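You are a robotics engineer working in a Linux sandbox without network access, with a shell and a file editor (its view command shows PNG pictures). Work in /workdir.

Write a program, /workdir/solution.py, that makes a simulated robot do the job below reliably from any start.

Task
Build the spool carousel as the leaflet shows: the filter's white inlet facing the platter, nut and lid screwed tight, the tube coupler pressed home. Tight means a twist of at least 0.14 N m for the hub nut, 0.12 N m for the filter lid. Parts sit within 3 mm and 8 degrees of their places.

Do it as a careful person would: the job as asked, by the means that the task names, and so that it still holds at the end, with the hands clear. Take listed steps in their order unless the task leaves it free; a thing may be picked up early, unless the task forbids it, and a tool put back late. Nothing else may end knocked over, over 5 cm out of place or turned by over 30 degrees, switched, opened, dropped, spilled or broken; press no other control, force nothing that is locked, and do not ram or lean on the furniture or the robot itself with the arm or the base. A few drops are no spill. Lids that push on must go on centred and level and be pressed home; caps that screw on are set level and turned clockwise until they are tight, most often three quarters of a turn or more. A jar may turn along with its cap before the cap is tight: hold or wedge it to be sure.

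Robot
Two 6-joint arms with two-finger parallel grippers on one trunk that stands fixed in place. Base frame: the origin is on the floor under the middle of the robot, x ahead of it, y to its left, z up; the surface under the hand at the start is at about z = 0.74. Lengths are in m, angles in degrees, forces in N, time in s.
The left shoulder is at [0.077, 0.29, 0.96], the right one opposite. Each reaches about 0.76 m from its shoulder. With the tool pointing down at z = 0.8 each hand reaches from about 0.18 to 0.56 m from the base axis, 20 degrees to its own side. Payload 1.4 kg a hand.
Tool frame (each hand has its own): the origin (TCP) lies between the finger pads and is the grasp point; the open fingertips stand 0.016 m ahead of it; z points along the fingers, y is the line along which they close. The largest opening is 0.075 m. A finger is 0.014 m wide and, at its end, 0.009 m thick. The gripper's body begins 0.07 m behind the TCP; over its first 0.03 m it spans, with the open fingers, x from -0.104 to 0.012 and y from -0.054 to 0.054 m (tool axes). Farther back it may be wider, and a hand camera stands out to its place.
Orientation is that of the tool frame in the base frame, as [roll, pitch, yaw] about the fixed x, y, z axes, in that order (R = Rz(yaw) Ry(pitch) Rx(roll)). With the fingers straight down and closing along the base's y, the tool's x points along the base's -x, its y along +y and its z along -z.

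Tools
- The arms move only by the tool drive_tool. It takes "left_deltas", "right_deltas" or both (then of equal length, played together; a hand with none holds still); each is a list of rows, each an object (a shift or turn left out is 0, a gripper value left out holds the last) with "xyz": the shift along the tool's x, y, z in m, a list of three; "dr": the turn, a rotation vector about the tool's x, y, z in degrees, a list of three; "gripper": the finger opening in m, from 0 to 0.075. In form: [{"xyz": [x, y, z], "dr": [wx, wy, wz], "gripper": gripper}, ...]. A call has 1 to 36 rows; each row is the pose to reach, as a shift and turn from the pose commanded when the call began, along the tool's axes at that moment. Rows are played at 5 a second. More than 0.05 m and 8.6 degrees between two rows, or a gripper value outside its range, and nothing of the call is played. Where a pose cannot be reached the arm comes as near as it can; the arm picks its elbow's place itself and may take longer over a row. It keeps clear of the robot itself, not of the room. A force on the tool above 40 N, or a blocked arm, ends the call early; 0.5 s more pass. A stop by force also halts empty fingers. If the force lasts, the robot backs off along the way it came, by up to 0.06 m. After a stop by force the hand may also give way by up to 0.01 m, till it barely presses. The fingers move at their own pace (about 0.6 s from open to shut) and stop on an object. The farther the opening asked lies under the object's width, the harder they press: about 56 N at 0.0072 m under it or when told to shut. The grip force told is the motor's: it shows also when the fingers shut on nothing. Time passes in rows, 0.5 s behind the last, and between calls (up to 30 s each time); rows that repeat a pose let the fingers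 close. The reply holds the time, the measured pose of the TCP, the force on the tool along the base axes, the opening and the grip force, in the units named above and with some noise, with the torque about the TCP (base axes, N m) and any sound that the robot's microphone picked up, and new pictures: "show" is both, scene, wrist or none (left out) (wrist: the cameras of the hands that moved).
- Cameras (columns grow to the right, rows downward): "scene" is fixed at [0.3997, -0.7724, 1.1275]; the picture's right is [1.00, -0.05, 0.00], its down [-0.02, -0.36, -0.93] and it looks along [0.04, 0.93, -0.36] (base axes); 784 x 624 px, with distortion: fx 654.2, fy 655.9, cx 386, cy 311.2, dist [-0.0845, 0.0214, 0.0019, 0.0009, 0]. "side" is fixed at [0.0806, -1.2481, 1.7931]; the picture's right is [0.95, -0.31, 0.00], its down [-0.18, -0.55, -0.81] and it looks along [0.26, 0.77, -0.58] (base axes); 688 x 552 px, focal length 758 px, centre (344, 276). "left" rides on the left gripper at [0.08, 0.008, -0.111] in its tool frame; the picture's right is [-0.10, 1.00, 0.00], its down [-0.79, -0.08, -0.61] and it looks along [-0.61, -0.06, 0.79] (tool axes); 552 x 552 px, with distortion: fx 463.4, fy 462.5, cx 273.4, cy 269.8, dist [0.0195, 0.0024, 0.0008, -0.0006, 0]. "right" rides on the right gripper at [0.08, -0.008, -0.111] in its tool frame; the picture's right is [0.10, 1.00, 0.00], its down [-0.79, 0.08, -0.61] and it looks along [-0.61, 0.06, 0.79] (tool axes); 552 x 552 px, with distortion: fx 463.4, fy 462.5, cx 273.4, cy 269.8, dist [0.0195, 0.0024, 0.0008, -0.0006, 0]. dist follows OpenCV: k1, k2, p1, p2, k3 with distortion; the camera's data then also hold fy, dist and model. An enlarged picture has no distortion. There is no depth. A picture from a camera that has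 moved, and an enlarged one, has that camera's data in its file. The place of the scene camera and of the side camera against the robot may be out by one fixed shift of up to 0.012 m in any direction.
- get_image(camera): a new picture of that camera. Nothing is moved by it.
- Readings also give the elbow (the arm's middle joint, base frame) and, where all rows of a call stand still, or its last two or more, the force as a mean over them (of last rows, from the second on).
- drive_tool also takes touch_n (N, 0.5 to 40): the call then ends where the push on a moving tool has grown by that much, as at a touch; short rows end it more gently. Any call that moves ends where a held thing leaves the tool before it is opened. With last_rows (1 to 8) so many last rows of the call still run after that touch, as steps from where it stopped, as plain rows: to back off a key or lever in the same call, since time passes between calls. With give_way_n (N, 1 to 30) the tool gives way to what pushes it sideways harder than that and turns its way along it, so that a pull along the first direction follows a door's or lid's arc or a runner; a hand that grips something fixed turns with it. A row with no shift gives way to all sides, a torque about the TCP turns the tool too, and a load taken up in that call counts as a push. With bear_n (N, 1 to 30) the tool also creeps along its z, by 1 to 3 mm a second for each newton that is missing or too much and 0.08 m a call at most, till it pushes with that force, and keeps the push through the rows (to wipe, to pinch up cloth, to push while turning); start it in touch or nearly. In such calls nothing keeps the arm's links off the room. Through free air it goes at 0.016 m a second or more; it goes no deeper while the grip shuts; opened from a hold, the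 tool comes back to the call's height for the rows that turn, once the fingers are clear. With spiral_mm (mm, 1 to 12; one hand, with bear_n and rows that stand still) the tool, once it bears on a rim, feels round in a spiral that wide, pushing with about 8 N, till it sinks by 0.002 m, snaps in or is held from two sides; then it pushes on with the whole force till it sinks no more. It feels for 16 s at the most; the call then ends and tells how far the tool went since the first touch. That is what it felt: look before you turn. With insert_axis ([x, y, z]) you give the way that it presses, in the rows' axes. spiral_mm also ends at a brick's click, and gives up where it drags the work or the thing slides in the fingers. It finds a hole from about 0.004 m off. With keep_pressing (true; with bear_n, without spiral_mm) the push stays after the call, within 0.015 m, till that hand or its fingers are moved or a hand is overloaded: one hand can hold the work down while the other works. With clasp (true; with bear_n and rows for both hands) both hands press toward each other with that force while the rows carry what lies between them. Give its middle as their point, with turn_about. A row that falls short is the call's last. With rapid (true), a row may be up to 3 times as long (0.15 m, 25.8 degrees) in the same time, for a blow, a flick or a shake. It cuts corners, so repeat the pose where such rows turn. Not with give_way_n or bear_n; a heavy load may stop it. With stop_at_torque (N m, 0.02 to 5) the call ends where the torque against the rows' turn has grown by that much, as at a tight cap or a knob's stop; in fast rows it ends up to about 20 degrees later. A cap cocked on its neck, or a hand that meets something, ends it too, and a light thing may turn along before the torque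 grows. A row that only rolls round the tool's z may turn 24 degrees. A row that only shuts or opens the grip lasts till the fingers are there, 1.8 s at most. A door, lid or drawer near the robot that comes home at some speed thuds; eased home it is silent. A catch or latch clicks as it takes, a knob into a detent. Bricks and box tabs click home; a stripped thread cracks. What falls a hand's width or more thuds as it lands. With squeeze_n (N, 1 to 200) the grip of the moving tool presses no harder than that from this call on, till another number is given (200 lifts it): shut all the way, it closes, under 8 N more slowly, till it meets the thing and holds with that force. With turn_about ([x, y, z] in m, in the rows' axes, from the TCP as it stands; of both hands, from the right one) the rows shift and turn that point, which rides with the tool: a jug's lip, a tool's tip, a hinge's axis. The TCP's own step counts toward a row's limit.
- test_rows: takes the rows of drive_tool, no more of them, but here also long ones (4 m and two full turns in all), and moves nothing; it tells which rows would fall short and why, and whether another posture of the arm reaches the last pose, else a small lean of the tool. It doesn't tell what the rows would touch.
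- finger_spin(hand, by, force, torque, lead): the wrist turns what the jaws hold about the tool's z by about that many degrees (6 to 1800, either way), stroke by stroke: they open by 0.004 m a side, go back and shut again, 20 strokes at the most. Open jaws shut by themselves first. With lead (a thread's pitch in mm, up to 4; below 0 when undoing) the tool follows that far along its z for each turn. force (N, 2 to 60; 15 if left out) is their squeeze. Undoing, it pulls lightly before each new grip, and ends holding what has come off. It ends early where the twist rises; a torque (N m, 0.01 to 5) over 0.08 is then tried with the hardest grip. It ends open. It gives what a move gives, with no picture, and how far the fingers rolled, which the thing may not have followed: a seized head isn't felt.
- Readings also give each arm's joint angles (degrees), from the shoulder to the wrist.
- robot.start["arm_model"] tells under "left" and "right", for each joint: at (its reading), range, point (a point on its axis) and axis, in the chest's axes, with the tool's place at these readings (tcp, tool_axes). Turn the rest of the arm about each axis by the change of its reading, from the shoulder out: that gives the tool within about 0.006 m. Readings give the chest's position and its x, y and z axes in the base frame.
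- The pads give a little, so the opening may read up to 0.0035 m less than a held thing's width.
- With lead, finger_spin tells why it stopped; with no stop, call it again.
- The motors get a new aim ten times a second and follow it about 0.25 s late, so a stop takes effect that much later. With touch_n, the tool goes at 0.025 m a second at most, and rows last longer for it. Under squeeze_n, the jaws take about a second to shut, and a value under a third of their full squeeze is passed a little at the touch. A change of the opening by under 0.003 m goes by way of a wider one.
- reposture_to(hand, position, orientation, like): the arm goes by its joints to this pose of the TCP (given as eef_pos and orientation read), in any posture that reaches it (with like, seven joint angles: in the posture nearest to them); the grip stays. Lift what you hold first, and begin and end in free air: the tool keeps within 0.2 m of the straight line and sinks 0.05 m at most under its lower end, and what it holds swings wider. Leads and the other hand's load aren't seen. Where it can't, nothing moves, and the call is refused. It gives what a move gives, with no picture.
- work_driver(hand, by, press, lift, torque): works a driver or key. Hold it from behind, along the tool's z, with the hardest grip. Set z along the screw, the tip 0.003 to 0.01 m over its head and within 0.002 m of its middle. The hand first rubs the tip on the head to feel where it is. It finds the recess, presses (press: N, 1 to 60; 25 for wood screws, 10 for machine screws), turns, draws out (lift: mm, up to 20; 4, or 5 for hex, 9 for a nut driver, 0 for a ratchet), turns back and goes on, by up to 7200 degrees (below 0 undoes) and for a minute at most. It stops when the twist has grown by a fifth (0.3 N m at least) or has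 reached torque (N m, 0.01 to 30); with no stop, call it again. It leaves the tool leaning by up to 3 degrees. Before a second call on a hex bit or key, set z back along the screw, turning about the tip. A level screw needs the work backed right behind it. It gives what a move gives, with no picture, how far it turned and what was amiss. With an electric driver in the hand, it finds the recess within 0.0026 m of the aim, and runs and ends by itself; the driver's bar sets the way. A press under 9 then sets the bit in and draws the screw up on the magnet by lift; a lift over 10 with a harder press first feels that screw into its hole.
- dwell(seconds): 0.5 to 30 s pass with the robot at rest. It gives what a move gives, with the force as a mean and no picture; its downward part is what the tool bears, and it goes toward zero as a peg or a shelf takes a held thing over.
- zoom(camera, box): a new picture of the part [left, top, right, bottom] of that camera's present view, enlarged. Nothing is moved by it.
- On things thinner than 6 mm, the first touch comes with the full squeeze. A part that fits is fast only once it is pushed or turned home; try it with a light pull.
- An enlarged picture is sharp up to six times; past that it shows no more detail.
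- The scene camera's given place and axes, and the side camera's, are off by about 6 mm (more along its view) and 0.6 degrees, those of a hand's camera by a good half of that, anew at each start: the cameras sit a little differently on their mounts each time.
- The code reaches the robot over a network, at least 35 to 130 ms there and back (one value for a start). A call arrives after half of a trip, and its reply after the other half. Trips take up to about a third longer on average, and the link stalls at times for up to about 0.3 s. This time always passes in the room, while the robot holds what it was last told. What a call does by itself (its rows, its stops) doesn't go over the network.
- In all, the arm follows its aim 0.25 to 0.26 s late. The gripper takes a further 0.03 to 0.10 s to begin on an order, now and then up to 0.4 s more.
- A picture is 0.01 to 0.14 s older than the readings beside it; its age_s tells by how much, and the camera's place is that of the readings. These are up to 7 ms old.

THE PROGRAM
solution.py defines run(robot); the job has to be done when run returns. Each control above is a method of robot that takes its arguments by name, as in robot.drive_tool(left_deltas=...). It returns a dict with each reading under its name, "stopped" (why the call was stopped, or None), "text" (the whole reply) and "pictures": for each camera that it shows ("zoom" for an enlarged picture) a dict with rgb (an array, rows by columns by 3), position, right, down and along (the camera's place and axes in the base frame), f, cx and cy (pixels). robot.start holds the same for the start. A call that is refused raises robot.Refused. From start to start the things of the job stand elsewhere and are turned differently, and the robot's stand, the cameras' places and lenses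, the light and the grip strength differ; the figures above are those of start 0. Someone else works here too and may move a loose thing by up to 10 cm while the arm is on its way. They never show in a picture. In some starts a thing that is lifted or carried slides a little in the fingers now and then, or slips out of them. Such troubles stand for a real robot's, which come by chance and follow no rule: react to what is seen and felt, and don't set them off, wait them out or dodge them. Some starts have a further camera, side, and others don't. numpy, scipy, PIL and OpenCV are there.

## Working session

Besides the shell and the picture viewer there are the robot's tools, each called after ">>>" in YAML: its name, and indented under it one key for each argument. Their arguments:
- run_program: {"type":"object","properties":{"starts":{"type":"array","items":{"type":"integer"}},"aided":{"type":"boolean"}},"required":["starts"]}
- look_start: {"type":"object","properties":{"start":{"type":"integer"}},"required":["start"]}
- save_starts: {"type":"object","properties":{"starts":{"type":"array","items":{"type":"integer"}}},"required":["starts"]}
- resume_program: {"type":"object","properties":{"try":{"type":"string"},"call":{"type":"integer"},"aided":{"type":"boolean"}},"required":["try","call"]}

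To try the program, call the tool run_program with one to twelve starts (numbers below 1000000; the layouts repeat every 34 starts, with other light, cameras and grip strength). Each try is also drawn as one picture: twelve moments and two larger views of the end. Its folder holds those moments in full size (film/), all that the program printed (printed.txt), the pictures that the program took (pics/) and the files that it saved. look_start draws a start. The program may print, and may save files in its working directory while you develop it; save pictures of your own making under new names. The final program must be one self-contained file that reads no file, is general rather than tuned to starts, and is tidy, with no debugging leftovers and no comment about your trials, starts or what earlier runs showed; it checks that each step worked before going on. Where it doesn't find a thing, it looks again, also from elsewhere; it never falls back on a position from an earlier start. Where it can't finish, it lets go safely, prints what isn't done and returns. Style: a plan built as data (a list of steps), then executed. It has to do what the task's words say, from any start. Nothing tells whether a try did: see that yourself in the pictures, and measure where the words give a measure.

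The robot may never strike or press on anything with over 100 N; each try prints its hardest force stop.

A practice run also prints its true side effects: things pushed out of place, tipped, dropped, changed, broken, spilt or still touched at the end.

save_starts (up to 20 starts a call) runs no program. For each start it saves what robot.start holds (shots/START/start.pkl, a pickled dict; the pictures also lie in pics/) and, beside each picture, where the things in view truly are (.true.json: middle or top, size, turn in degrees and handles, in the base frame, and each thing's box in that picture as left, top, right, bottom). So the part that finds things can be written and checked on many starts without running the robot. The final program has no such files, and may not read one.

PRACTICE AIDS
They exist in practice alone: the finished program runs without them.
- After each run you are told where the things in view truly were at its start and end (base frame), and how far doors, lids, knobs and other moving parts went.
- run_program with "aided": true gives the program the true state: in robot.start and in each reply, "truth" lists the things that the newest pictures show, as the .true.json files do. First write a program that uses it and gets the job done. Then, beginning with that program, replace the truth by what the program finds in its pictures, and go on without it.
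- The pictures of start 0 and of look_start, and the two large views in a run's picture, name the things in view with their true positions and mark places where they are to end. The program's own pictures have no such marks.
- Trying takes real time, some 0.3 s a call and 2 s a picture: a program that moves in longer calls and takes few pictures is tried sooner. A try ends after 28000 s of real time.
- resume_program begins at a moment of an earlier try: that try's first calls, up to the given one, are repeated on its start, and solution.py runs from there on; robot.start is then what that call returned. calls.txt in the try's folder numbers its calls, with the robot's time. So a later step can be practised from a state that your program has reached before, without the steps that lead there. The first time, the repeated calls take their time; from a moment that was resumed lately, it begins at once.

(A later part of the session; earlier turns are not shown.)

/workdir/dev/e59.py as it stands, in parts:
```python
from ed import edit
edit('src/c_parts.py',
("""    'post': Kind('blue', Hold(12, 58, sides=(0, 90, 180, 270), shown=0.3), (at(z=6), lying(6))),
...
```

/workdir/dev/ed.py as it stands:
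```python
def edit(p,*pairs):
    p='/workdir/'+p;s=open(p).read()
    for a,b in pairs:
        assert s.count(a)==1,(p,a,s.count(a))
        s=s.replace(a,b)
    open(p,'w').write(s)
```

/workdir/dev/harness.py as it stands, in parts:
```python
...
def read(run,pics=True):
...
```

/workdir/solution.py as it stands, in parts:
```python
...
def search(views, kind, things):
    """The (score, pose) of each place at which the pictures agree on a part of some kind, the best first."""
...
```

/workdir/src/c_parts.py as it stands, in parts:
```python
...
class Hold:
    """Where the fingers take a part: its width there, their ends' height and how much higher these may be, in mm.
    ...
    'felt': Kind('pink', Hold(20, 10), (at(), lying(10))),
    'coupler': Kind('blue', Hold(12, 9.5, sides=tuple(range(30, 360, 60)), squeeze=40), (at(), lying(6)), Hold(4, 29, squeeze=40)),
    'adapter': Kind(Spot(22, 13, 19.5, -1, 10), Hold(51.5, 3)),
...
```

View /workdir/tmp/m.png

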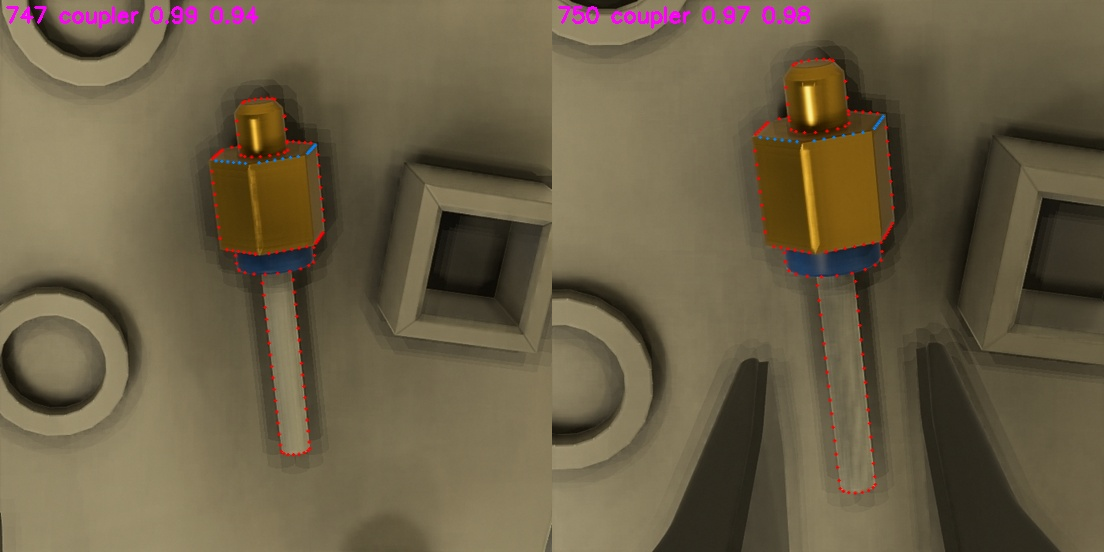

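```bash
cd /workdir; cat > dev/e60.py <<'E'
from ed import edit
edit('src/c_parts.py',("Hold(4, 29, squeeze=40)","Hold(4, 29, slack=6, squeeze=40)"))
E
PYTHONPATH=dev python3 dev/e60.py; cat src/a_geometry.py src/e_arm.py
```

```text
"""Builds the spool carousel with two soft arms that are guided by their hand cameras.

The arms first calibrate themselves on the carousel's base plate and survey the table. Then the
steps of PLAN are carried out in order: each part is found, picked up, measured in the fingers,
lined up with its place, put there and checked in a fresh picture.

Lengths are in metres and angles in radians unless a name or a docstring says otherwise.
"""
from collections import Counter
from contextlib import suppress
from dataclasses import dataclass, replace
from itertools import combinations, product

import cv2
import numpy as np
from scipy.spatial import ConvexHull
from scipy.spatial.transform import Rotation

MM = 1e-3
DEG = np.pi / 180
TABLE = 0.74
UP = np.array([0.0, 0.0, 1.0])


class Trouble(Exception):
    """Something did not go as it should; the step may be tried again."""


# ---------------------------------------------------------------------------------------------
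# Poses
# ---------------------------------------------------------------------------------------------

def rot(vector):
    """Rotation matrix of a rotation vector."""
    return cv2.Rodrigues(np.array(vector, float))[0]


def rotvec(R):
    return Rotation.from_matrix(R[:3, :3]).as_rotvec()


def pose(R=None, p=(0, 0, 0)):
    T = np.eye(4)
    if R is not None:
        T[:3, :3] = R
    T[:3, 3] = p
    return T


def inv(T):
    return pose(T[:3, :3].T, -T[:3, :3].T @ T[:3, 3])


def apply(T, points):
    return np.asarray(points, float) @ T[:3, :3].T + T[:3, 3]


def unit(v):
    return v / (np.sqrt(np.einsum('...i,...i', v, v))[..., None] + 1e-12)


def spin(angle):
    return pose(rot(UP * angle))


def shifted(T, shift):
    return pose(T[:3, :3], T[:3, 3] + shift)


def raised(T, height):
    return shifted(T, UP * height)


def nudged(T, step):
    """T shifted by step[:3] and turned about its own origin by step[3:], both along outer axes."""
    return pose(rot(step[3:]) @ T[:3, :3], T[:3, 3] + step[:3])


def difference(T, origin):
    """The step that nudges `origin` into T."""
    return np.r_[T[:3, 3] - origin[:3, 3], rotvec(T[:3, :3] @ origin[:3, :3].T)]


def heading(T):
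    return np.arctan2(T[1, 0] - T[0, 1], T[0, 0] + T[1, 1])


def on_table(T):
    """A pose laid flat on the table."""
    return pose(p=[*T[:2, 3], TABLE]) @ spin(heading(T))


def bearing(vector):
    return np.arctan2(vector[1], vector[0])


def wrap(angle, period=2 * np.pi):
    return (angle + period / 2) % period - period / 2


def angle_between(a, b):
    return np.arccos(np.clip(unit(a) @ unit(b), -1, 1))


def swing(a, b):
    """The smallest rotation that turns direction a into direction b."""
    return rot(unit(np.cross(a, b)) * angle_between(a, b))


def apart(A, B):
    """Distance between two poses, seen from above."""
    return np.linalg.norm(A[:2, 3] - B[:2, 3])


def tool_pose(point, yaw, pitch):
    """Fingers down, closing level; a positive pitch points them towards `yaw`, away from the camera."""
    return pose(rot(UP * yaw) @ rot([0, -pitch, 0]) @ np.diag([-1.0, 1.0, -1.0]), point)


# ---------------------------------------------------------------------------------------------
# Kinematics
# ---------------------------------------------------------------------------------------------

LIMITS = np.array([[-148, 173], [-88, 118], [2, 175], [-88, 88], [2, 178], [-118, 118]]) * DEG


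class Chain:
    """The six joints of one arm; `side` is 1 for the left arm and -1 for the right one.

    `stand` and `hand` are the steps by which the shoulder and the hand sit off their nominal places.
    """

    def __init__(self, side, stand=(0.0,) * 6, hand=(0.0,) * 6):
        self.side = side
        self.shoulder = np.array([0.06, 0.3 * side, 0.96])
        self.stand = nudged(pose(p=self.shoulder), stand) @ pose(p=-self.shoulder)
        self.hand = nudged(np.eye(4), hand)
        self.points = self.shoulder + np.array([
            [0, 0, -0.0409], [0.02, 0, 0], [0.02, 0, 0.264], [-0.04, 0, 0.509],
            [-0.0795, 0, 0.583], [-0.04, -0.0353 * side, 0.583]])
        self.axes = np.array([[0, 0, -side], [0, 1, 0], [0, 1, 0], [0, 1, 0], [-side, 0, 0], [0, 1, 0]], float)
        self.tool = pose([[1, 0, 0], [0, 0, -side], [0, side, 0]], self.shoulder + [0.004, -0.1663 * side, 0.583])

    def frames(self, q):
        """The tool's pose, and a point and the direction of each joint's axis."""
        T, points, axes = self.stand, [], []
        for point, axis, angle in zip(self.points, self.axes, q):
            points.append(apply(T, point))
            axes.append(T[:3, :3] @ axis)
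            R = rot(axis * angle)
            T = T @ pose(R, point - R @ point)
        return T @ self.tool @ self.hand, np.array(points), np.array(axes)

    def forward(self, q):
        return self.frames(q)[0]

    def jacobian(self, q, point):
        _, points, axes = self.frames(q)
        return np.r_[np.cross(axes, point - points).T, axes.T]

    def gravity(self, q):
        """Rough torque of the arm's own weight on each joint."""
        T, points, axes = self.frames(q)
        centres = np.array([points[0], (points[1] + points[2]) / 2, (points[2] + points[3]) / 2,
                            points[4], points[5], apply(T, [-0.044, 0, -0.08])])
        weights = np.outer([0, 1.4, 1.0, 0.45, 0.35, 0.7], -9.81 * UP)
        return np.array([axes[j] @ np.cross(centres[j:] - points[j], weights[j:]).sum(0) for j in range(6)])

    def inverse(self, T):
        """Joint angles for one tool pose or for an array of them; NaN where it is out of reach."""
        T = inv(self.stand) @ T @ inv(self.hand)
        R = T[..., :3, :3]
        wrist = T[..., :3, 3] - R @ [0.044, 0, 0.1663] - self.shoulder
        azimuth = np.arctan2(wrist[..., 1], wrist[..., 0])
        c, s = np.cos(azimuth)[..., None], np.sin(azimuth)[..., None]
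        out, across, up = c * R[..., 0, :] + s * R[..., 1, :], c * R[..., 1, :] - s * R[..., 0, :], R[..., 2, :]
        q5 = np.arccos(np.clip(-self.side * across[..., 2], -1, 1))
        slope = np.arctan2(out[..., 2], up[..., 2])
        u = np.hypot(wrist[..., 0], wrist[..., 1]) - 0.02 - 0.074 * np.sin(slope)
        w = wrist[..., 2] - 0.074 * np.cos(slope)
        upper, fore, crank = 0.264, np.hypot(0.06, 0.245), np.arctan2(0.06, 0.245)
        cosine = (u * u + w * w - upper ** 2 - fore ** 2) / (2 * upper * fore)
        bend = np.arccos(np.where(abs(cosine) <= 1, cosine, np.nan))
        q2 = np.arctan2(u, w) - np.arctan2(fore * np.sin(bend), upper + fore * np.cos(bend))
        x_out = np.cos(slope) * out[..., 0] - np.sin(slope) * up[..., 0]
        x_up = np.sin(slope) * out[..., 0] + np.cos(slope) * up[..., 0]
        q6 = np.arctan2(-self.side * np.sin(q5) * across[..., 0] - np.cos(q5) * x_up, x_out)
        return np.stack([-self.side * azimuth, q2, bend + crank, wrap(slope - q2 - bend - crank), q5, q6], -1)

    @staticmethod
    def room(q):
        """How far the joints are from their limits and from a straight elbow."""
        margin = np.minimum(q - LIMITS[:, 0], LIMITS[:, 1] - q).min(-1)
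        return np.nan_to_num(np.minimum(margin, q[..., 2] - 31 * DEG), nan=-1.0)


# ---------------------------------------------------------------------------------------------
# The hand and the arm
# ---------------------------------------------------------------------------------------------

WIDE_OPEN = 0.075
FINGERTIPS = np.array([[0.006, 0, 0.016], [-0.006, 0, 0.016]])
SHELF = Shape([block('dark', (-100, 161), (-445, 445), (810, 863))])


class Hand:
    """The gripper at some opening: the outline of its fingers, and what it hides from its camera."""

    OUTLINES = ([(6.04, 2.62, 16), (6.12, 7.34, -11.05), (6.33, 20.92, -44)],
                [(5.5, 0, 16), (-4.86, 0, 16), (-17.55, 0.05, 2.18), (-47.5, 2.08, -31)])
    PIECES = ([(x, y, z) for xs, ys, z in (((-5.5, 6.5), (-0.5, 3.6), 17), ((-31, 6.7), (-0.5, 8.2), -11))
               for x in xs for y in ys],
              [(x, y, z) for xs, ys, z in (((-31, 6.7), (-0.5, 8.2), -10), ((-100, 7), (2, 31), -62))
               for x in xs for y in ys])
    BODY = block('dark', (-110, 13), (-80, 80), (-120, -56))
    middle = np.zeros(3)

    def __init__(self, opening):
        self.half = opening / 2 / MM
        fingers = [Convex('dark', finger) for piece in self.PIECES for finger in self.pair(piece)]
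        self.blocks = Shape([self.BODY] + fingers).blocks

    def pair(self, points):
        return [(np.array(points) + [0, self.half, 0]) * [1, side, 1] for side in (-1, 1)]

    def edges(self, eye):
        lines = [(a * MM, b * MM) for o in self.OUTLINES for line in self.pair(o) for a, b in zip(line, line[1:])]
        points = np.vstack([a + np.outer(np.linspace(0.15, 0.85, 12), b - a) for a, b in lines])
        return points, np.repeat([unit(b - a) for a, b in lines], 12, 0), np.ones(len(points))


class Friction:
    """Learns how far each joint trails its command: a bias and a dead band, both growing with the load."""

    SCATTER = np.diag([(0.5 * MM) ** 2] * 3 + [(0.17 * DEG) ** 2] * 3)
    DRIFT = np.diag(np.r_[[0.003, 0.01, 0.01, 0.005, 0.003, 0.003], np.zeros(18)] * DEG) ** 2

    def __init__(self):
        self.values = DEG * np.ravel([[0, 0, -0.1, 0.03, 0, 0], [0] * 6, [0.26, 0.3, 0.3, 0.36, 0.38, 0.33], [0, 0.05, 0.06, 0.1, 0.1, 0]])
        self.doubt = np.diag(DEG * np.ravel([[0.03, 0.15, 0.2, 0.1, 0.03, 0.03], [0, 0.02, 0.02, 0.15, 0.15, 0],
                                             [0.07] * 6, [0, 0.015, 0.02, 0.05, 0.05, 0]])) ** 2

    @staticmethod
    def terms(way, load):
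        return np.hstack([np.diag(term) for term in (np.ones(6), load, way, way * abs(load))])

    def lead(self, way, load):
        """What must be added to the commands of joints that go `way` (1 or -1) or are to stand (0)."""
        return self.terms(way, load) @ self.values

    def learn(self, way, load, trail, jacobian):
        moved, terms, spread = way != 0, self.terms(way, load), np.linalg.pinv(jacobian)
        noise = (spread @ self.SCATTER @ spread.T + np.eye(6) * (0.07 * DEG) ** 2)[np.ix_(moved, moved)]
        terms, miss = terms[moved], (trail - terms @ self.values)[moved]
        doubt = self.doubt + self.DRIFT
        surprise = miss @ np.linalg.solve(terms @ doubt @ terms.T + noise, miss)
        gain = doubt @ terms.T @ np.linalg.inv(terms @ doubt @ terms.T + noise * max(surprise / 12, 1))
        self.values, self.doubt = self.values + gain @ miss, doubt - gain @ terms @ doubt


class Arm:
    """One arm. The poses it takes and gives are true ones; its calibration relates them to the motors'."""

    STIFFNESS = np.array([80.0, 80.0, 80.0, 10.0, 10.0, 10.0])
    NEGLIGIBLE = np.array([0.05, 0.03, 0.03, 0.06, 0.12, 0.3]) * DEG
    # Rows: joint offsets, flex per N m of weight, play, the shoulder's step and the hand's step.
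    UNITS = np.array([[DEG] * 6] * 3 + [[MM] * 3 + [DEG] * 3] * 2)
    USUAL = UNITS * [[0] * 6, [0, 0.04, 0.06, 0.45, 0.35, 0], [0.13, 0, 0, 0.02, 0.05, 0.05], [0] * 6, [0] * 6]
    SPREAD = UNITS * [[2.5] * 6, [0.001, 0.04, 0.06, 0.15, 0.15, 0.001], [0.05, 0.02, 0.03, 0.02, 0.03, 0.03],
                      [10, 10, 5, 1, 1, 0.001], [1, 1, 1.5, 0.15, 0.15, 0.1]]

    def __init__(self, robot, name, side):
        self.robot, self.name, self.chain = robot, name, Chain(side)
        self.mount, self.white = np.eye(4), np.ones(3)
        self.friction, self.slack = Friction(), np.zeros(6)
        self.q = None
        self.take(robot.start)
        self.adjust(self.USUAL)
        self.aim = self.chain.forward(self.q)
        self.lens = View(robot.start['pictures'][name])
        self.told_camera = inv(self.aim) @ self.lens.told

    # Readings and calibration

    def take(self, reply):
        self.reply = reply
        turn = Rotation.from_euler('xyz', self.reading('orientation'), degrees=True).as_matrix()
        q = self.chain.inverse(pose(turn, self.reading('eef_pos')))
        if np.isnan(q).any():
            q = self.reading('joint angles')[[0, 1, 3, 4, 5, 6]] * DEG
        if self.q is not None:
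            self.slack = np.clip(self.slack + (q - self.q) / (0.15 * DEG), -1, 1)
        self.q = q
        self.width = float(self.reading('grip_width'))

    def reading(self, name):
        return np.array(self.reply[f'{self.name}_{name}'], float)

    def adjust(self, errors):
        self.errors = errors
        self.offsets, self.flex, self.play = errors[:3]
        self.true = Chain(self.chain.side, *errors[3:])
        self.goal = self.pose

    def deviation(self, q, slack):
        return self.offsets + self.flex * self.chain.gravity(q) - self.play * slack

    @property
    def pose(self):
        return self.true.forward(self.q + self.deviation(self.q, self.slack))

    @property
    def camera(self):
        """The camera's pose in the tool's frame."""
        return self.mount @ self.told_camera

    def motors(self, T):
        """The motor angles that put the tool at a true pose, with the play in the middle."""
        q = self.true.inverse(T)
        if np.isnan(q).any():
            raise Trouble(f'the {self.name} arm cannot reach that far')
        return q - self.deviation(q - self.offsets, 0)

    def room(self, T):
        q = self.true.inverse(T)
        return np.minimum(Chain.room(q), Chain.room(q - self.offsets))

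    # Pictures

    def view(self, picture, q, slack, opening):
        tool = self.true.forward(q + self.deviation(q, slack))
        view = View(picture, blockers=[(Hand(opening), tool), (SHELF, np.eye(4))], white=self.white)
        view.place = tool @ self.mount @ inv(self.chain.forward(q)) @ view.told
        view.tool, view.source = tool, (picture, q, slack, opening)
        return view

    def look(self):
        """A fresh picture from the hand's camera."""
        reply = self.reply
        if self.name not in reply.get('pictures', {}):
            reply = self.robot.get_image(camera=self.name)
        self.reply = dict(self.reply, pictures={})
        return self.view(reply['pictures'][self.name], self.q, self.slack, self.width)

    def zoom(self, point, radius):
        """An enlarged picture of what lies within `radius` of a point."""
        self.lens.place = self.pose @ self.camera
        size = self.lens.size
        half = int(np.clip(radius / self.lens.pixel_size(point), size.min() / 8, size.min() / 2 - 1))
        u, v = np.clip(self.lens.project(point), half, size - half).astype(int).tolist()
        reply = self.robot.zoom(camera=self.name, box=[u - half, v - half, u + half, v + half])
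        return self.view(reply['pictures']['zoom'], self.q, self.slack, self.width)

    # Motion

    def drive(self, qs, grip=None, show=False, grip_row=0, **options):
        """Commands motor angles, one set a row. Long steps are divided, and rows are rounded as the robot rounds them."""
        aims, last = [], self.aim
        for q in qs:
            step = difference(self.chain.forward(q), last)
            count = int(max(np.linalg.norm(step[:3]) / 0.048, np.linalg.norm(step[3:]) / (8.3 * DEG))) + 1
            aims += [nudged(last, step * (k + 1) / count) for k in range(count)]
            last = aims[-1]
        for first in range(0, len(aims), 36):
            batch = aims[first:first + 36]
            deltas = [inv(self.aim) @ aim for aim in batch]
            rows = [{'xyz': d[:3, 3].round(4).tolist(), 'dr': (rotvec(d) / DEG).round(2).tolist()} for d in deltas]
            if grip is not None:
                rows[-grip_row]['gripper'] = float(np.clip(grip, 0, WIDE_OPEN))
            if show and first + 36 >= len(aims):
                options['show'] = 'wrist'
            self.take(self.robot.drive_tool(**{self.name + '_deltas': rows}, **options))
            self.aim = self.aim @ pose(rot(np.multiply(rows[-1]['dr'], DEG)), rows[-1]['xyz'])
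            why = self.reply['stopped'] or next((v for k, v in self.reply.items() if 'out of reach' in k), None)
            if why:
                self.anchor()
                raise Trouble(f'the {self.name} arm was stopped: {why}')

    @property
    def command(self):
        return self.chain.inverse(self.aim)

    def anchor(self):
        """Sets the commanded pose outright, to where the arm is."""
        T = self.chain.forward(self.q)
        angles = Rotation.from_matrix(T[:3, :3]).as_euler('xyz', degrees=True)
        with suppress(self.robot.Refused):
            self.take(self.robot.reposture_to(hand=self.name, position=T[:3, 3].tolist(), orientation=angles.tolist()))
        self.aim, self.goal = T, self.pose

    def pushing(self, q, wrench):
        """What must be added to the motors' commands for the tool to exert a wrench."""
        return self.chain.jacobian(q, self.chain.forward(q)[:3, 3]).T @ wrench / self.STIFFNESS

    def follow(self, path, hold=0, grip=None, show=False, free=True, wrench=None, **options):
        """Moves through true poses, one a row. In free air it learns how far each joint trails."""
        way, travel, edge, rows = np.zeros(6), np.zeros(6), self.q - self.play * self.slack, []
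        for T in path:
            q = self.motors(T)
            change = np.where(abs(q - edge) > self.NEGLIGIBLE, q - edge, 0)
            travel = np.where(change * travel < 0, 0, travel) + change
            way, edge = np.sign(travel), edge + change
            rest = np.where(way == 0, self.q, edge + self.play * way)
            rows.append(rest + self.friction.lead(way, self.chain.gravity(q)) + (0 if wrench is None else self.pushing(q, wrench)))
        self.goal = path[-1]
        self.drive(rows + rows[-1:] * hold, grip, show, **options)
        if free and hold:
            way, jacobian = way * (abs(travel) > 0.35 * DEG), self.chain.jacobian(q, self.aim[:3, 3])
            self.friction.learn(way, self.chain.gravity(q), rows[-1] - self.q, jacobian)

    def glide(self, T, step=0.03, **options):
        """Moves straight to a pose, at most `step` a row, easing in and out."""
        self.follow(straight(self.goal, T, step), **options)

    def error(self, T, point=(0, 0, 0)):
        """How far a point that rides with the tool is from where it would be with the tool at T."""
        return apply(self.pose, point) - apply(T, point)

    def descend(self, T, tolerance, point):
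        """Comes down on a pose; if it misses, it draws back a little and comes down again."""
        self.glide(T, 0.01, hold=1, free=False)
        back, bias = 0.003 * UP - 0.005 * T[:3, 2], np.zeros(3)
        for _ in range(4):
            if np.linalg.norm(self.error(T, point) * [1, 1, 0.5]) > tolerance:
                self.follow([shifted(T, back * t - bias) for t in (1, 1, 0.4, 0)], hold=1, free=False)
                bias = np.clip(bias + 0.5 * self.error(T, point), -2 * MM, 2 * MM)

    def grip(self, opening, **options):
        """Eases the joints, so that the tool stays where it is, and then moves the fingers."""
        self.follow([self.pose], hold=1, grip=opening, free=False, grip_row=1, **options)


def eased(length):
    """Fractions of a way that is `length` rows long at full speed."""
    count = int(np.ceil(length * 1.3 + 0.5 * (length > 0.6))) or 1
    t = np.arange(1, count + 1) / count
    return 0.4 * t + 0.6 * t * t * (3 - 2 * t)


def straight(start, end, step):
    change = difference(end, start)
    length = max(np.linalg.norm(change[:3]) / step, np.linalg.norm(change[3:]) / (8 * DEG))
    return [nudged(start, change * t) for t in eased(length)]
```

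```bash
cd /workdir; cat src/f_calibration.py src/h_room.py src/l_screwing.py; cat dev/build.py
```

```text
# ---------------------------------------------------------------------------------------------
# Calibration
# ---------------------------------------------------------------------------------------------

def balance_white(arm, views):
    """Takes the bulk of the pictures, which show mostly the table, for the grey of level GREY."""
    pixels = np.vstack([v.rgb[:v.size[1] // 2:8, ::8].reshape(-1, 3) for v in views]).astype(float)
    pixels = pixels[(pixels.min(1) > 0.6 * np.median(pixels)) & (pixels.max(1) < 250)]
    level = pixels.mean(1, keepdims=True)
    arm.white = np.median(pixels / level, 0) * np.median(level) / GREY


def find_mount(arm, views):
    """Finds how the camera sits on the hand from the outline of the fingers in its pictures."""
    hand = Hand(np.mean([v.source[3] for v in views]))
    frames = [View(v.source[0], arm.told_camera) for v in views]
    hand.radius, best = 0.02, None
    for frame in frames:
        for depth in (-0.008, -0.004, 0, 0.004, 0.008):
            guess = slide(frame, hand, pose(p=arm.told_camera[:3, 2] * depth), 0.012)[0]
            fit = fit_edges([frame], hand, guess, [0.01] * 3 + [0.4 * DEG] * 3, start=2.5 * MM)
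            if best is None or fit.share > best.share:
                best = fit
        if best.share > 0.85:
            break
    fit = fit_edges(frames, hand, best.pose, [0.01] * 3 + [0.3 * DEG] * 3, 1.5 * MM, prior=np.eye(4))
    if fit.share < 0.5:
        raise Trouble(f'the {arm.name} camera does not show the fingers clearly')
    arm.mount = inv(fit.pose)


def lever(arm):
    """Turns a step about one point into the step of a point that lies at `arm` from it."""
    return np.block([[np.eye(3), np.cross(np.eye(3), arm).T], [np.zeros((3, 3)), np.eye(3)]])


def calibrate(arm, sightings, base, freedom):
    """Fits an arm's errors to (view, fit) sightings of the base; `freedom`, up to 1, is how far it may lie from `base`.

    Gives the base's pose and by how many standard deviations each sighting misses it.
    """
    noise = np.diag([(0.3 * MM) ** 2] * 3 + [(0.08 * DEG) ** 2] * 3)
    facts = [(*view.source[1:3], inv(view.tool) @ fit.pose, np.linalg.inv(np.linalg.inv(fit.info + np.eye(6)) + noise))
             for view, fit in sightings]
    scales, x = np.r_[arm.SPREAD.ravel(), np.array([0.1, 0.1, 1e-5, 1e-5, 1e-5, 0.3]) * freedom], np.zeros(36)
    for tolerance in (1e3, 1e3, 30, 10, 5, 3, 3, 3):
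        info, pull, misses = np.eye(36), -x, []
        arm.adjust(arm.USUAL + (x * scales)[:30].reshape(5, 6))
        found = nudged(base, (x * scales)[30:])
        for q, slack, seen, weight in facts:
            angles = q + arm.deviation(q, slack)
            tool = arm.true.forward(angles)
            miss, point = difference(found, tool @ seen), (tool @ seen)[:3, 3]
            joints = arm.true.jacobian(angles, point)
            J = np.hstack([joints, joints * arm.chain.gravity(q), -joints * slack, lever(point - arm.chain.shoulder),
                           lever(point - tool[:3, 3]) @ np.kron(np.eye(2), tool[:3, :3]), -np.eye(6)]) * scales
            misses.append(np.sqrt(miss @ weight @ miss / 6))
            weighted = J.T @ weight / (1 + (misses[-1] / tolerance) ** 2) ** 2
            info, pull = info + weighted @ J, pull + weighted @ miss
        x = x + np.linalg.solve(info, pull)
    return found, np.array(misses)


# ---------------------------------------------------------------------------------------------
# Keeping clear of things
# ---------------------------------------------------------------------------------------------

def hull(opening):
    """Spheres (x, y, z, radius) that cover the hand and its camera, in the tool's frame."""
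    half = opening / 2 / MM
    finger = [(x, y, z, 1) for x in (-6, 0, 6) for y in (1, 8) for z in (15, 7)]
    finger += [(x, 4.5, z, 5) for z, far in ((4, -14), (-4, -21), (-12, -28)) for x in np.arange(2, far, -7.0)]
    finger += [(x, y, z, 8) for z, far, ys in ((-24, -38, (7,)), (-36, -52, (8, 12)), (-48, -74, (8, 17)), (-58, -96, (8, 23)))
               for x in np.arange(0, far, -12.0) for y in ys]
    spheres = [(x, side * (half + y), z, r) for x, y, z, r in finger for side in (-1, 1)]
    spheres += [(x, y, -76, 15) for x in np.linspace(-92, 0, 5) for y in np.linspace(-42, 42, 5)]
    spheres += [(-48, 0, z, 42) for z in (-115, -160, -205, -245)] + [(x, 0, -130, 14) for x in (10, 30, 50)]
    return np.array(spheres + [(88, 0, -125, 28)]) * MM


def footprints(shape, T):
    """Upright, rounded boxes (x, y, angle, half length, half width, rounding, top) around a shape's solids."""
    boxes = []
    for solid in shape.solids:
        frame = T @ solid.frame
        corners = apply(frame, solid.corners())
        if isinstance(solid, Turned) and abs(frame[2, 2]) > 0.97:
            boxes.append((*corners[:, :2].mean(0), 0, 0, 0, solid.radius, corners[:, 2].max()))
        else:
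            centre, size, angle = cv2.minAreaRect(corners[:, :2].astype(np.float32))
            boxes.append((*centre, angle * DEG, size[0] / 2, size[1] / 2, 0, corners[:, 2].max()))
    return boxes


class Room:
    """What stands on and around the table: boxes that reach down to it, the leaning leaflet and the wall."""

    def __init__(self, boxes=(), leaflet=None, wall=0.42):
        self.boxes, self.leaflet, self.wall = np.array(list(boxes) + footprints(SHELF, np.eye(4))), leaflet, wall

    def distance(self, points):
        """How far points are from the nearest obstacle; distances over 0.1 may come out too large."""
        x, y, z = np.moveaxis(points, -1, 0)
        gaps = self.wall - y
        if self.leaflet is not None:
            sheet = SHAPES['leaflet'].solids[0]
            up, along, ahead = np.moveaxis(apply(inv(self.leaflet @ sheet.frame), points), -1, 0)
            low, high = sheet.points.min(0), sheet.points.max(0)
            gaps = np.minimum(gaps, np.maximum.reduce([ahead, up - high[0], along - high[1], low[1] - along]))
        low, high = np.array([x.min(), y.min(), z.min()]) - 0.1, np.array([x.max(), y.max()]) + 0.1
        for cx, cy, angle, length, width, rounding, top in self.boxes.astype(points.dtype):
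            reach = np.hypot(length, width) + rounding
            if top > low[2] and low[0] - reach < cx < high[0] + reach and low[1] - reach < cy < high[1] + reach:
                c, s = np.cos(angle), np.sin(angle)
                u, v = abs(c * (x - cx) + s * (y - cy)) - length, abs(c * (y - cy) - s * (x - cx)) - width
                aside = np.hypot(np.maximum(u, 0), np.maximum(v, 0)) + np.minimum(np.maximum(u, v), 0) - rounding
                above = z - top
                gap = np.hypot(np.maximum(aside, 0), np.maximum(above, 0)) + np.minimum(np.maximum(aside, above), 0)
                gaps = np.minimum(gaps, gap)
        return gaps

    def gaps(self, poses, spheres):
        """The distance from any obstacle of spheres that ride with each of some poses. Small ones may graze the table."""
        poses = np.asarray(poses, np.float32).reshape(-1, 4, 4)
        points = spheres[:, :3].astype(np.float32) @ poses[:, :3, :3].transpose(0, 2, 1) + poses[:, None, :3, 3]
        table = points[..., 2] - TABLE + np.where(spheres[:, 3] > 6 * MM, 0, 6 * MM)
        return np.minimum(self.distance(points), table) - spheres[:, 3]

    def clearance(self, poses, spheres):
        return self.gaps(poses, spheres).min(1)


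def bearing_of(arm, point):
    """The direction in which a point lies from an arm's shoulder."""
    return bearing(point - arm.chain.shoulder)


def reckoned_shelf(arm):
    """Boxes for the berth that the robot gives its own shelf; it goes by where the motors say that the hand is."""
    (front, _, top), boxes = SHELF.corners.max(0), []
    for y in np.arange(-0.3, 0.45, 0.1) * arm.chain.side:
        T = tool_pose([0.25, y, 0.82], bearing_of(arm, np.array([0.25, y, 0])), 15 * DEG)
        with suppress(Trouble):
            dx, _, dz = (T - arm.chain.forward(arm.motors(T)))[:3] @ [0, 0, -0.08, 1] + 8 * MM
            boxes.append((0, y, 0, front + dx, 0.05, 0, top + dz))
    return boxes


def above(arm, T, height):
    """A pose raised by `height` and, where the arm is too short for that, drawn in towards it."""
    inward = -polar(1.0, bearing_of(arm, T[:3, 3]), 0.0)
    poses = np.array([shifted(T, UP * height + inward * d) for d in np.arange(0, 0.1, 0.001)])
    room = arm.room(poses)
    good = room > min(2 * DEG, arm.room(T))
    return poses[good.argmax() if good.any() else room.argmax()]


def sweep(arm, start, end, step):
    """Poses along the straight line between two postures in joint space."""
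    a, b = arm.true.inverse(start), arm.true.inverse(end)
    poses = [arm.true.forward(a + (b - a) * t) for t in np.linspace(0, 1, 7)]
    moves = np.array([difference(p, q) for p, q in zip(poses[1:], poses)])
    rows = 6 * max(np.linalg.norm(moves[:, :3], axis=1).max() / step, np.linalg.norm(moves[:, 3:], axis=1).max() / (8.8 * DEG))
    return [arm.true.forward(a + (b - a) * t) for t in eased(rows)]


def route(arm, end, room, spheres, step=0.045):
    """A way to a pose: up as far as needed, across, and down."""
    start, best = arm.goal, None
    wanted = min(0.022, room.clearance([start, end], spheres).min() + 0.015)
    for level in min(start[2, 3], end[2, 3]) + np.arange(0, 0.26, 0.02):
        up, down = (max(level - T[2, 3], 0) for T in (start, end))
        ends = np.array([above(arm, start, up), above(arm, end, down)])
        if arm.room(ends).min() < 0:
            continue
        across = sweep(arm, *ends, 0.015)
        gap = room.clearance(across, spheres).min()
        if best is None or gap > best[0] + MM:
            best = gap, up, down, ends
        if gap >= wanted:
            break
    if best is None or best[0] < 2 * MM:
        raise Trouble(f'no clear way for the {arm.name} arm')
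    _, up, down, ends = best
    rise = [above(arm, start, up * t) for t in eased(up / 0.035)] if up else []
    sink = [above(arm, end, down * (1 - t)) for t in eased(down / 0.03)] if down else []
    return rise + sweep(arm, *ends, step) + sink


def behind_shelf(arm, poses, point):
    """From which of some tool poses the robot's shelf hides a point from the camera."""
    return SHELF.solids[0].blocks((poses @ arm.camera)[:, :3, 3], point)


def viewpoints(arm, point, room, distances):
    """Tool poses from which the camera sees a point well clear of the fingers."""
    poses = [tool_pose((0, 0, 0), bearing_of(arm, point) + turn * DEG, pitch * DEG)
             for turn, pitch in product(range(-90, 91, 15), range(-25, 45, 5))]
    sight = unit(np.array([0, -0.19, 1]))
    poses = np.array([shifted(T, point - apply(T @ arm.camera, sight * d)) for T in poses for d in distances])
    poses = poses[arm.room(poses) > 4 * DEG]
    if len(poses):
        poses = poses[(room.clearance(poses, hull(WIDE_OPEN)) > 0.02) & ~behind_shelf(arm, poses, point - [0.02, 0, 0])]
    return poses


# ---------------------------------------------------------------------------------------------
# Screwing
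# ---------------------------------------------------------------------------------------------

@dataclass(frozen=True)
class Thread:
    """length and pitch are in mm, as is mouth, the height above which a part has not gone on; twist is what counts
    as tight in N m, and play is how far, in degrees, the part that bears the thread can turn either way from its middle."""
    length: float
    pitch: float
    mouth: float
    twist: float
    play: float = 0.0

    @property
    def angle(self):
        return 360 * self.length / self.pitch


class Winder:
    """Turns a load on its thread, in strokes between which the fingers open and go back. Angles are in degrees."""

    WRIST_FRICTION = 0.07
    GAP = 15 * MM

    def __init__(self, load, thread, T, room):
        self.load, self.thread, self.seat, self.angle = load, thread, T @ load.held, 0.0
        self.start = load.height(T) + 0.7 * MM + self.sunk
        angles = np.arange(-240, 241, 5)
        costs = effort(load.arm, np.array([self.tool(a) for a in angles]), room, load.width + self.GAP, thread.length * MM, 0)
        barred = angles[costs > min(costs[angles == 0][0] + 3, 12)]
        self.ends = min(barred[barred > 0], default=245) - 5, max(barred[barred < 0], default=-245) + 5
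        log('  range', self.ends, load.arm.q / DEG)  #DEV

    @property
    def sunk(self):
        return min(max(self.load.part.wound, 0) / self.thread.angle, 1) * self.thread.length * MM

    def tool(self, angle, height=0.0):
        return raised(self.seat, height) @ spin(angle * DEG) @ inv(self.load.held)

    def turn(self, by, force):
        """Turns clockwise (back, if `by` is negative) as far as the stroke goes. Gives the torque against that."""
        end = np.clip(self.angle - by, *sorted(self.ends))
        self.load.push([self.tool(a) for a in np.linspace(self.angle, end, int(abs(by) / 8.1) + 2)[1:]], force)
        self.load.feel()
        self.load.part.wound += self.angle - end
        self.angle = end
        log(f'  turn {self.load.part.wound:.0f} at {end:.0f}', self.load.arm.error(self.tool(end), self.load.held[:3, 3]) / MM, self.load.arm.reading('wrist_force'), self.load.arm.reading('torque'), sound(self.load.arm))  #DEV
        return self.load.arm.reading('torque')[2]

    def stroke(self, by, force):
        """Turns like `turn`, with a new grip first if the stroke is at its end."""
        begin, end = self.ends[::int(np.sign(by))]
        if abs(self.angle - end) < 3:
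            self.regrip(begin)
        return self.turn(by, force)

    def regrip(self, towards):
        """Takes a new grip, a whole number of lobes further round."""
        load, height = self.load, self.start - self.sunk
        arm, lobe = load.arm, load.part.shape.period / DEG
        back = np.trunc((towards - self.angle) / lobe) * lobe
        if back == 0:
            raise Trouble(f'there is no room to turn the {load.part.kind}')
        arm.grip(load.width + self.GAP)
        arm.follow([self.tool(self.angle + back * t, height + 4 * MM * t) for t in eased(abs(back) / 8)], hold=1)
        self.angle += back
        T = self.tool(self.angle, height)
        arm.descend(T, 2 * MM, PAD)
        log('  back', arm.error(T, PAD) / MM)  #DEV
        if abs(arm.error(T, PAD)[2]) < 4 * MM:
            arm.grip(0, squeeze_n=load.hold.squeeze)
        log('  shut', f'{arm.width / MM:.1f}')  #DEV
        if abs(arm.width - load.width) > 3 * MM:
            raise Trouble(f'the fingers did not get hold of the {load.part.kind} again')

    def tighten(self):
        """Turns till the twist is well over what counts as tight, or stays over it. Tells whether it came to that."""
        part, thread, torques = self.load.part, self.thread, [self.WRIST_FRICTION] * 8
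        while part.wound < thread.angle + 720:
            twists = (np.array(torques[-8:]) - np.percentile(torques, 30)) / thread.twist
            if twists[-1] > 3 or twists[-2:].min() > 2 or twists.min() > 1.3:
                return True
            by, force = (3, 9) if twists[-1] > 0.65 else (40, 4) if part.wound < 0.85 * thread.angle else (8, 4)
            torques.append(self.stroke(by, force))
        return False

    def relax(self):
        """Eases off. Where there is play, turns back till no twist is left, and then to the middle of it."""
        for _ in range(8 if self.thread.play else 0):
            if self.turn(-3, 3) < 0.02:
                break
        self.turn(-self.thread.play, 0)

    def undo(self):
        part = self.load.part
        part.wound = min(part.wound, self.thread.angle)
        while part.wound > -60:
            self.stroke(-40, 0)
"""build.py [tail.py] : development build with a tail;  build.py final : the clean single file"""
import glob,sys,re
src=''.join(open(f).read() for f in sorted(glob.glob('/workdir/src/[a-y]_*.py')))
if sys.argv[1]=='final':
    out=''.join(l for l in src.splitlines(True) if '#DEV' not in l)
else:
    out=src+"\nimport sys,pickle,time\nsys.path.insert(0,'/workdir/dev')\nfrom harness import *\nnp.set_printoptions(precision=2,suppress=True,linewidth=190)\n"+open('/workdir/dev/tail.py').read()+open('/workdir/dev/'+sys.argv[1]).read()
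open('/workdir/solution.py','w').write(out)
```

```bash
cd /workdir; python3 dev/build.py final; python3 -m pyflakes solution.py 2>&1 | head; cat > dev/lint.py <<'E'
import ast,re,collections,builtins
src=open('/workdir/solution.py').read();t=ast.parse(src)
words=collections.Counter(re.findall(r'[A-Za-z_]\w*',src))
for n in ast.walk(t):
    if isinstance(n,(ast.FunctionDef,ast.ClassDef)) and words[n.name]<2 and not n.name.startswith('__'): print('unused def',n.name)
    if isinstance(n,ast.FunctionDef):
        st={x.id for x in ast.walk(n) if isinstance(x,ast.Name) and isinstance(x.ctx,ast.Store)}|{a.arg for a in n.args.args}
        ld={x.id for x in ast.walk(n) if isinstance(x,ast.Name) and isinstance(x.ctx,ast.Load)}
        for v in st-ld-{'_','self'}: print('unused local',n.name,v)
loads={x.id for x in ast.walk(t) if isinstance(x,ast.Name) and isinstance(x.ctx,ast.Load)}
stores={x.id for x in ast.walk(t) if isinstance(x,ast.Name) and isinstance(x.ctx,ast.Store)}|{a.arg for x in ast.walk(t) if isinstance(x,ast.arguments) for a in x.args+[y for y in (x.vararg,x.kwarg) if y]}
stores|={n.name for n in ast.walk(t) if isinstance(n,(ast.FunctionDef,ast.ClassDef,ast.ExceptHandler))}|{(a.asname or a.name) for n in ast.walk(t) if isinstance(n,(ast.Import,ast.ImportFrom)) for a in n.names}
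print('undefined',loads-stores-set(dir(builtins)))
for n in t.body:
    if isinstance(n,ast.Assign):
        for x in ast.walk(n.targets[0]):
            if isinstance(x,ast.Name) and x.id not in loads: print('unused const',x.id)
al={x.attr for x in ast.walk(t) if isinstance(x,ast.Attribute) and isinstance(x.ctx,ast.Load)}
print('unused attrs',{x.attr for x in ast.walk(t) if isinstance(x,ast.Attribute) and isinstance(x.ctx,ast.Store)}-al)
L=src.splitlines();print(len(L),'lines',len(src),'bytes; >120:',sum(len(l)>120 for l in L),' >130:',sum(len(l)>130 for l in L),' >140:',sum(len(l)>140 for l in L),max(map(len,L)))
print([ (i+1,l.strip()[:80]) for i,l in enumerate(L) if re.search(r'\b(start \d|trial|debug|TODO|DEV|log\(|open\(|pickle)',l)])
E
python3 dev/lint.py; cat src/b_solids.py
```

```text
python3.13: No module named pyflakes
unused def run
unused local edges eye
undefined set()
unused attrs {'errors'}
2669 lines 133830 bytes; >120: 79  >130: 20  >140: 3 147
[]


# ---------------------------------------------------------------------------------------------
# Solids. They are given in mm. Each tells its edges as seen from an eye (points, directions and
# weights), a sample of its surface, and which rays it blocks.
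# ---------------------------------------------------------------------------------------------

def seen_edges(points, tangents, normals_a, normals_b, eye, flat=0.4):
    """Keeps the edges that face the eye: outlines count in full, and creases less, unless their cosine is over `flat`."""
    front_a, front_b = (((eye - points) * n).sum(1) > 0 for n in (normals_a, normals_b))
    crease = np.where((normals_a * normals_b).sum(1) < flat, 0.4, 0.0)
    weights = np.where(front_a != front_b, 1.0, crease * front_a)
    keep = weights > 0
    return points[keep], tangents[keep], weights[keep]


def polar(radius, angle, height):
    return np.stack(np.broadcast_arrays(radius * np.cos(angle), radius * np.sin(angle), height), -1)


class Turned:
    """A body of revolution. Its (radius, height) profile runs out along the bottom and back on top."""

    GRID, STATIONS = 0.1 * MM, np.linspace(0.02, 0.98, 24)

    def __init__(self, colour, profile, frame=None, lobes=(0, 0.0)):
        self.colour, self.frame = colour, np.eye(4) if frame is None else frame
        self.profile = np.array(profile, float) * MM
        self.lobes, self.notch = lobes[0], lobes[1] * MM
        self.steps = np.roll(self.profile, -1, 0) - self.profile
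        self.normals = unit(self.steps[:, ::-1] * [1, -1])
        self.radius, self.low, self.high = self.profile[:, 0].max(), self.profile[:, 1].min(), self.profile[:, 1].max()
        cells = np.round((self.profile - [0, self.low]) / self.GRID).astype(np.int32)
        section = cv2.fillPoly(np.zeros(cells.max(0)[::-1] + 3, np.uint8), [cells + [0, 1]], 1)
        self.section = cv2.erode(section, np.ones((3, 3), np.uint8)) > 0
        self.rims = [np.vstack(c) for c in zip(*(self.rim(i) for i, p in enumerate(self.profile) if p[0] > 0))]

    def cut(self, radius, angle):
        """How deep the notches between the lobes go."""
        return (radius > self.radius - 2 * MM) * self.notch * (1 - abs(np.cos(self.lobes * angle / 2)))

    def rim(self, i):
        radius, height = self.profile[i]
        count = 4 * self.lobes if self.cut(radius, 0.1) else int(np.clip(radius / MM * 4, 16, 90))
        angle = (np.arange(count) + 0.5) * 2 * np.pi / count
        points, ahead = (polar(radius - self.cut(radius, a), a, height) for a in (angle, angle + 1e-3))
        facing = np.arctan2(*(ahead - points).T[1::-1]) - np.pi / 2
        return (points, unit(ahead - points), *(polar(n[0], facing, n[1]) for n in self.normals[[i - 1, i]]))

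    def edges(self, eye):
        found = [seen_edges(*self.rims, eye)]
        for start, step, normal in zip(self.profile, self.steps, self.normals):
            if normal[0] > 0.5 and step[1] > 2.5 * MM and not self.lobes:
                touch = (start[0] + step[0] * (eye[2] - start[1]) / step[1]) / (np.hypot(*eye[:2]) + 1e-9)
                count = int(np.clip(step[1] / (1.5 * MM), 3, 16))
                radius, height = (start + np.outer((np.arange(count) + 0.5) / count, step)).T
                for side in (-1, 1) if abs(touch) < 1 else ():
                    points = polar(radius, np.arctan2(eye[1], eye[0]) + side * np.arccos(touch), height)
                    found.append((points, np.tile(unit(points[1] - points[0]), (count, 1)), np.ones(count)))
        return [np.concatenate(c) for c in zip(*found)]

    def surface(self, count, rng):
        areas = np.linalg.norm(self.steps, axis=1) * (self.profile[:, 0] + self.steps[:, 0] / 2) * 2 * np.pi
        i, angle = rng.choice(len(areas), count, p=areas / areas.sum()), rng.uniform(0, 2 * np.pi, count)
        radius, height = (self.profile[i] + self.steps[i] * rng.uniform(0.15, 0.85, (count, 1))).T
        return (polar(radius - self.cut(radius, angle), angle, height),
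                polar(self.normals[i, 0], angle, self.normals[i, 1]), areas.sum())

    def corners(self):
        return self.rims[0]

    def blocks(self, starts, eye):
        rays = unit(eye - starts) + 1e-9
        slab = np.sort(([self.low, self.high] - starts[:, 2:]) / rays[:, 2:], 1)
        flat = (rays[:, :2] ** 2).sum(1)
        middle = -(starts[:, :2] * rays[:, :2]).sum(1) / flat
        half = np.sqrt(np.maximum(middle ** 2 - ((starts[:, :2] ** 2).sum(1) - self.radius ** 2) / flat, 0))
        enter = np.maximum(np.maximum(slab[:, 0], middle - half), 0.5 * MM)
        leave = np.minimum(slab[:, 1], middle + half)
        hit = leave > enter
        along = enter[hit, None] + (leave - enter)[hit, None] * self.STATIONS
        x, y, z = starts[hit].T[..., None] + along * rays[hit].T[..., None]
        radius = np.sqrt(x * x + y * y)
        radius += self.cut(radius, np.arctan2(y, x)) if self.lobes else 0
        column = np.minimum(np.round(radius / self.GRID).astype(int), self.section.shape[1] - 1)
        hit[hit] = self.section[np.round((z - self.low) / self.GRID).astype(int) + 1, column].any(1)
        return hit


class Ball(Turned):
    """A sphere that rests on its origin."""

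    def __init__(self, colour, radius):
        angle = np.linspace(0, np.pi, 13)
        super().__init__(colour, np.c_[radius * np.sin(angle).round(6), radius * (1 - np.cos(angle))])

    def edges(self, eye):
        sight = eye - UP * self.radius
        near = self.radius / np.linalg.norm(sight)
        angle, R = np.arange(40) * 2 * np.pi / 40, swing(UP, sight)
        points = polar(np.sqrt(1 - near ** 2), angle, near) @ R.T * self.radius + UP * self.radius
        return points, polar(1.0, angle + np.pi / 2, 0.0) @ R.T, np.ones(40)


class Convex:
    """The convex hull of some points."""

    def __init__(self, colour, points, frame=None, flat=0.4):
        self.colour, self.frame, self.flat = colour, np.eye(4) if frame is None else frame, flat
        self.points = np.array(points, float) * MM
        hull = ConvexHull(self.points)
        self.faces, self.normals = self.points[hull.simplices], hull.equations[:, :3]
        self.planes = np.unique(hull.equations.round(6), axis=0)
        found = []
        for i, k in np.ndindex(hull.neighbors.shape):
            j = hull.neighbors[i, k]
            a, b = np.delete(self.faces[i], k, 0)
            length = np.linalg.norm(b - a)
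            if i < j and self.normals[i] @ self.normals[j] < 0.9999 and length > 2.5 * MM:
                count = int(min(2.4 * np.sqrt(length / MM), 30))
                found.append([a + np.outer((np.arange(count) + 1) / (count + 1), b - a)]
                             + [np.tile(v, (count, 1)) for v in (unit(b - a), self.normals[i], self.normals[j])])
        self.rims = [np.vstack(c) for c in zip(*found)]

    def edges(self, eye):
        return seen_edges(*self.rims, eye, self.flat)

    def surface(self, count, rng):
        a, b, c = self.faces.transpose(1, 0, 2)
        areas = np.linalg.norm(np.cross(b - a, c - a), axis=1) / 2
        i = rng.choice(len(areas), count, p=areas / areas.sum())
        return (self.faces[i] * rng.dirichlet([2, 2, 2], count)[..., None]).sum(1), self.normals[i], areas.sum()

    def corners(self):
        return self.points

    def blocks(self, starts, eye):
        rate = unit(eye - starts) @ self.planes[:, :3].T + 1e-12
        cross = -(starts @ self.planes[:, :3].T + self.planes[:, 3] + 0.1 * MM) / rate
        return np.where(rate < 0, cross, 0.5 * MM).max(1) < np.where(rate > 0, cross, np.inf).min(1)


def tube(colour, inner, outer, low, high, frame=None):
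    return Turned(colour, [(inner, low), (outer, low), (outer, high), (inner, high)], frame)


def disc(colour, inner, outer, height, chamfer, lobes=(0, 0.0)):
    rim = [(outer - chamfer, 0), (outer, chamfer), (outer, height - chamfer), (outer - chamfer, height)]
    return Turned(colour, [(inner, 0), *rim, (inner, height)], lobes=lobes)


def block(colour, xs, ys, zs, frame=None):
    return Convex(colour, [(x, y, z) for x in xs for y in ys for z in zs], frame)


def plate(colour, xs, ys, zs, chamfer):
    levels = ((zs[0], chamfer), (zs[0] + chamfer, 0), (zs[1] - chamfer, 0), (zs[1], chamfer))
    return Convex(colour, [(x - np.sign(x) * inset, y - np.sign(y) * inset, z) for x in xs for y in ys for z, inset in levels])


def prism(colour, sides, levels, flat=0.4):
    """A regular prism; `levels` lists (half width across the flats, height)."""
    angle = (np.arange(sides) + 0.5) * 2 * np.pi / sides
    return Convex(colour, np.vstack([polar(w / np.cos(np.pi / sides), angle, float(z)) for w, z in levels]), flat=flat)


class Shape:
    """Several solids in one frame.

    `period` is the turn about z after which it looks the same (0: any); `turns` sample a period that repeats.
    """

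    def __init__(self, solids, period=0.0):
        self.solids, self.period = solids, period
        rng = np.random.default_rng(0)
        samples = [s.surface(400, rng) for s in solids]
        self.area = sum(area for _, _, area in samples)
        kept = [(apply(s.frame, p[:n]), normals[:n] @ s.frame[:3, :3].T, np.full(n, s.colour))
                for s, (p, normals, area) in zip(solids, samples) for n in [int(400 * area / self.area)]]
        self.dots, self.normals, self.colours = (np.concatenate(c) for c in zip(*kept))
        corners = [apply(s.frame, s.corners()) for s in solids]
        self.corners, self.inverses = np.vstack(corners), [inv(s.frame) for s in solids]
        self.centres = np.array([(c.min(0) + c.max(0)) / 2 for c in corners])
        self.sizes = np.array([np.linalg.norm(c - m, axis=1).max() + 0.1 * MM for c, m in zip(corners, self.centres)])
        self.radius, self.height = np.hypot(*self.corners.T[:2]).max(), self.corners[:, 2].max()
        self.middle, self.size = UP * self.height / 2, np.hypot(self.radius, self.height / 2)
        count = max(int(period * self.radius / (3 * MM)) | 1, 5) if 0 < period < np.pi else 1
        self.turns = (np.arange(count) - count // 2) * period / count

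    def blocks(self, points, eye):
        rays, centres = unit(points - eye), self.centres - eye
        near = (centres ** 2).sum(1)[:, None] - (centres @ rays.T) ** 2 < self.sizes[:, None] ** 2
        hit = np.zeros(len(points), bool)
        for i in np.flatnonzero(near.any(1)):
            test, into = near[i] & ~hit, self.inverses[i]
            hit[test] = self.solids[i].blocks(apply(into, points[test]), apply(into, eye))
        return hit

    def edges(self, eye):
        found = []
        for solid, into in zip(self.solids, self.inverses):
            points, tangents, weights = solid.edges(apply(into, eye))
            found.append((apply(solid.frame, points), tangents @ solid.frame[:3, :3].T, weights))
        points, tangents, weights = (np.concatenate(c) for c in zip(*found))
        free = ~self.blocks(points, eye)
        return points[free], tangents[free], weights[free]

    def skin(self, eye):
        """The surface samples that the eye sees, and their colours; steel has none of its own."""
        facing = ((unit(eye - self.dots) * self.normals).sum(1) > 0.2) & (self.colours != 'steel')
        seen = facing & ~self.blocks(self.dots, eye)
        return self.dots[seen], self.colours[seen]
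```

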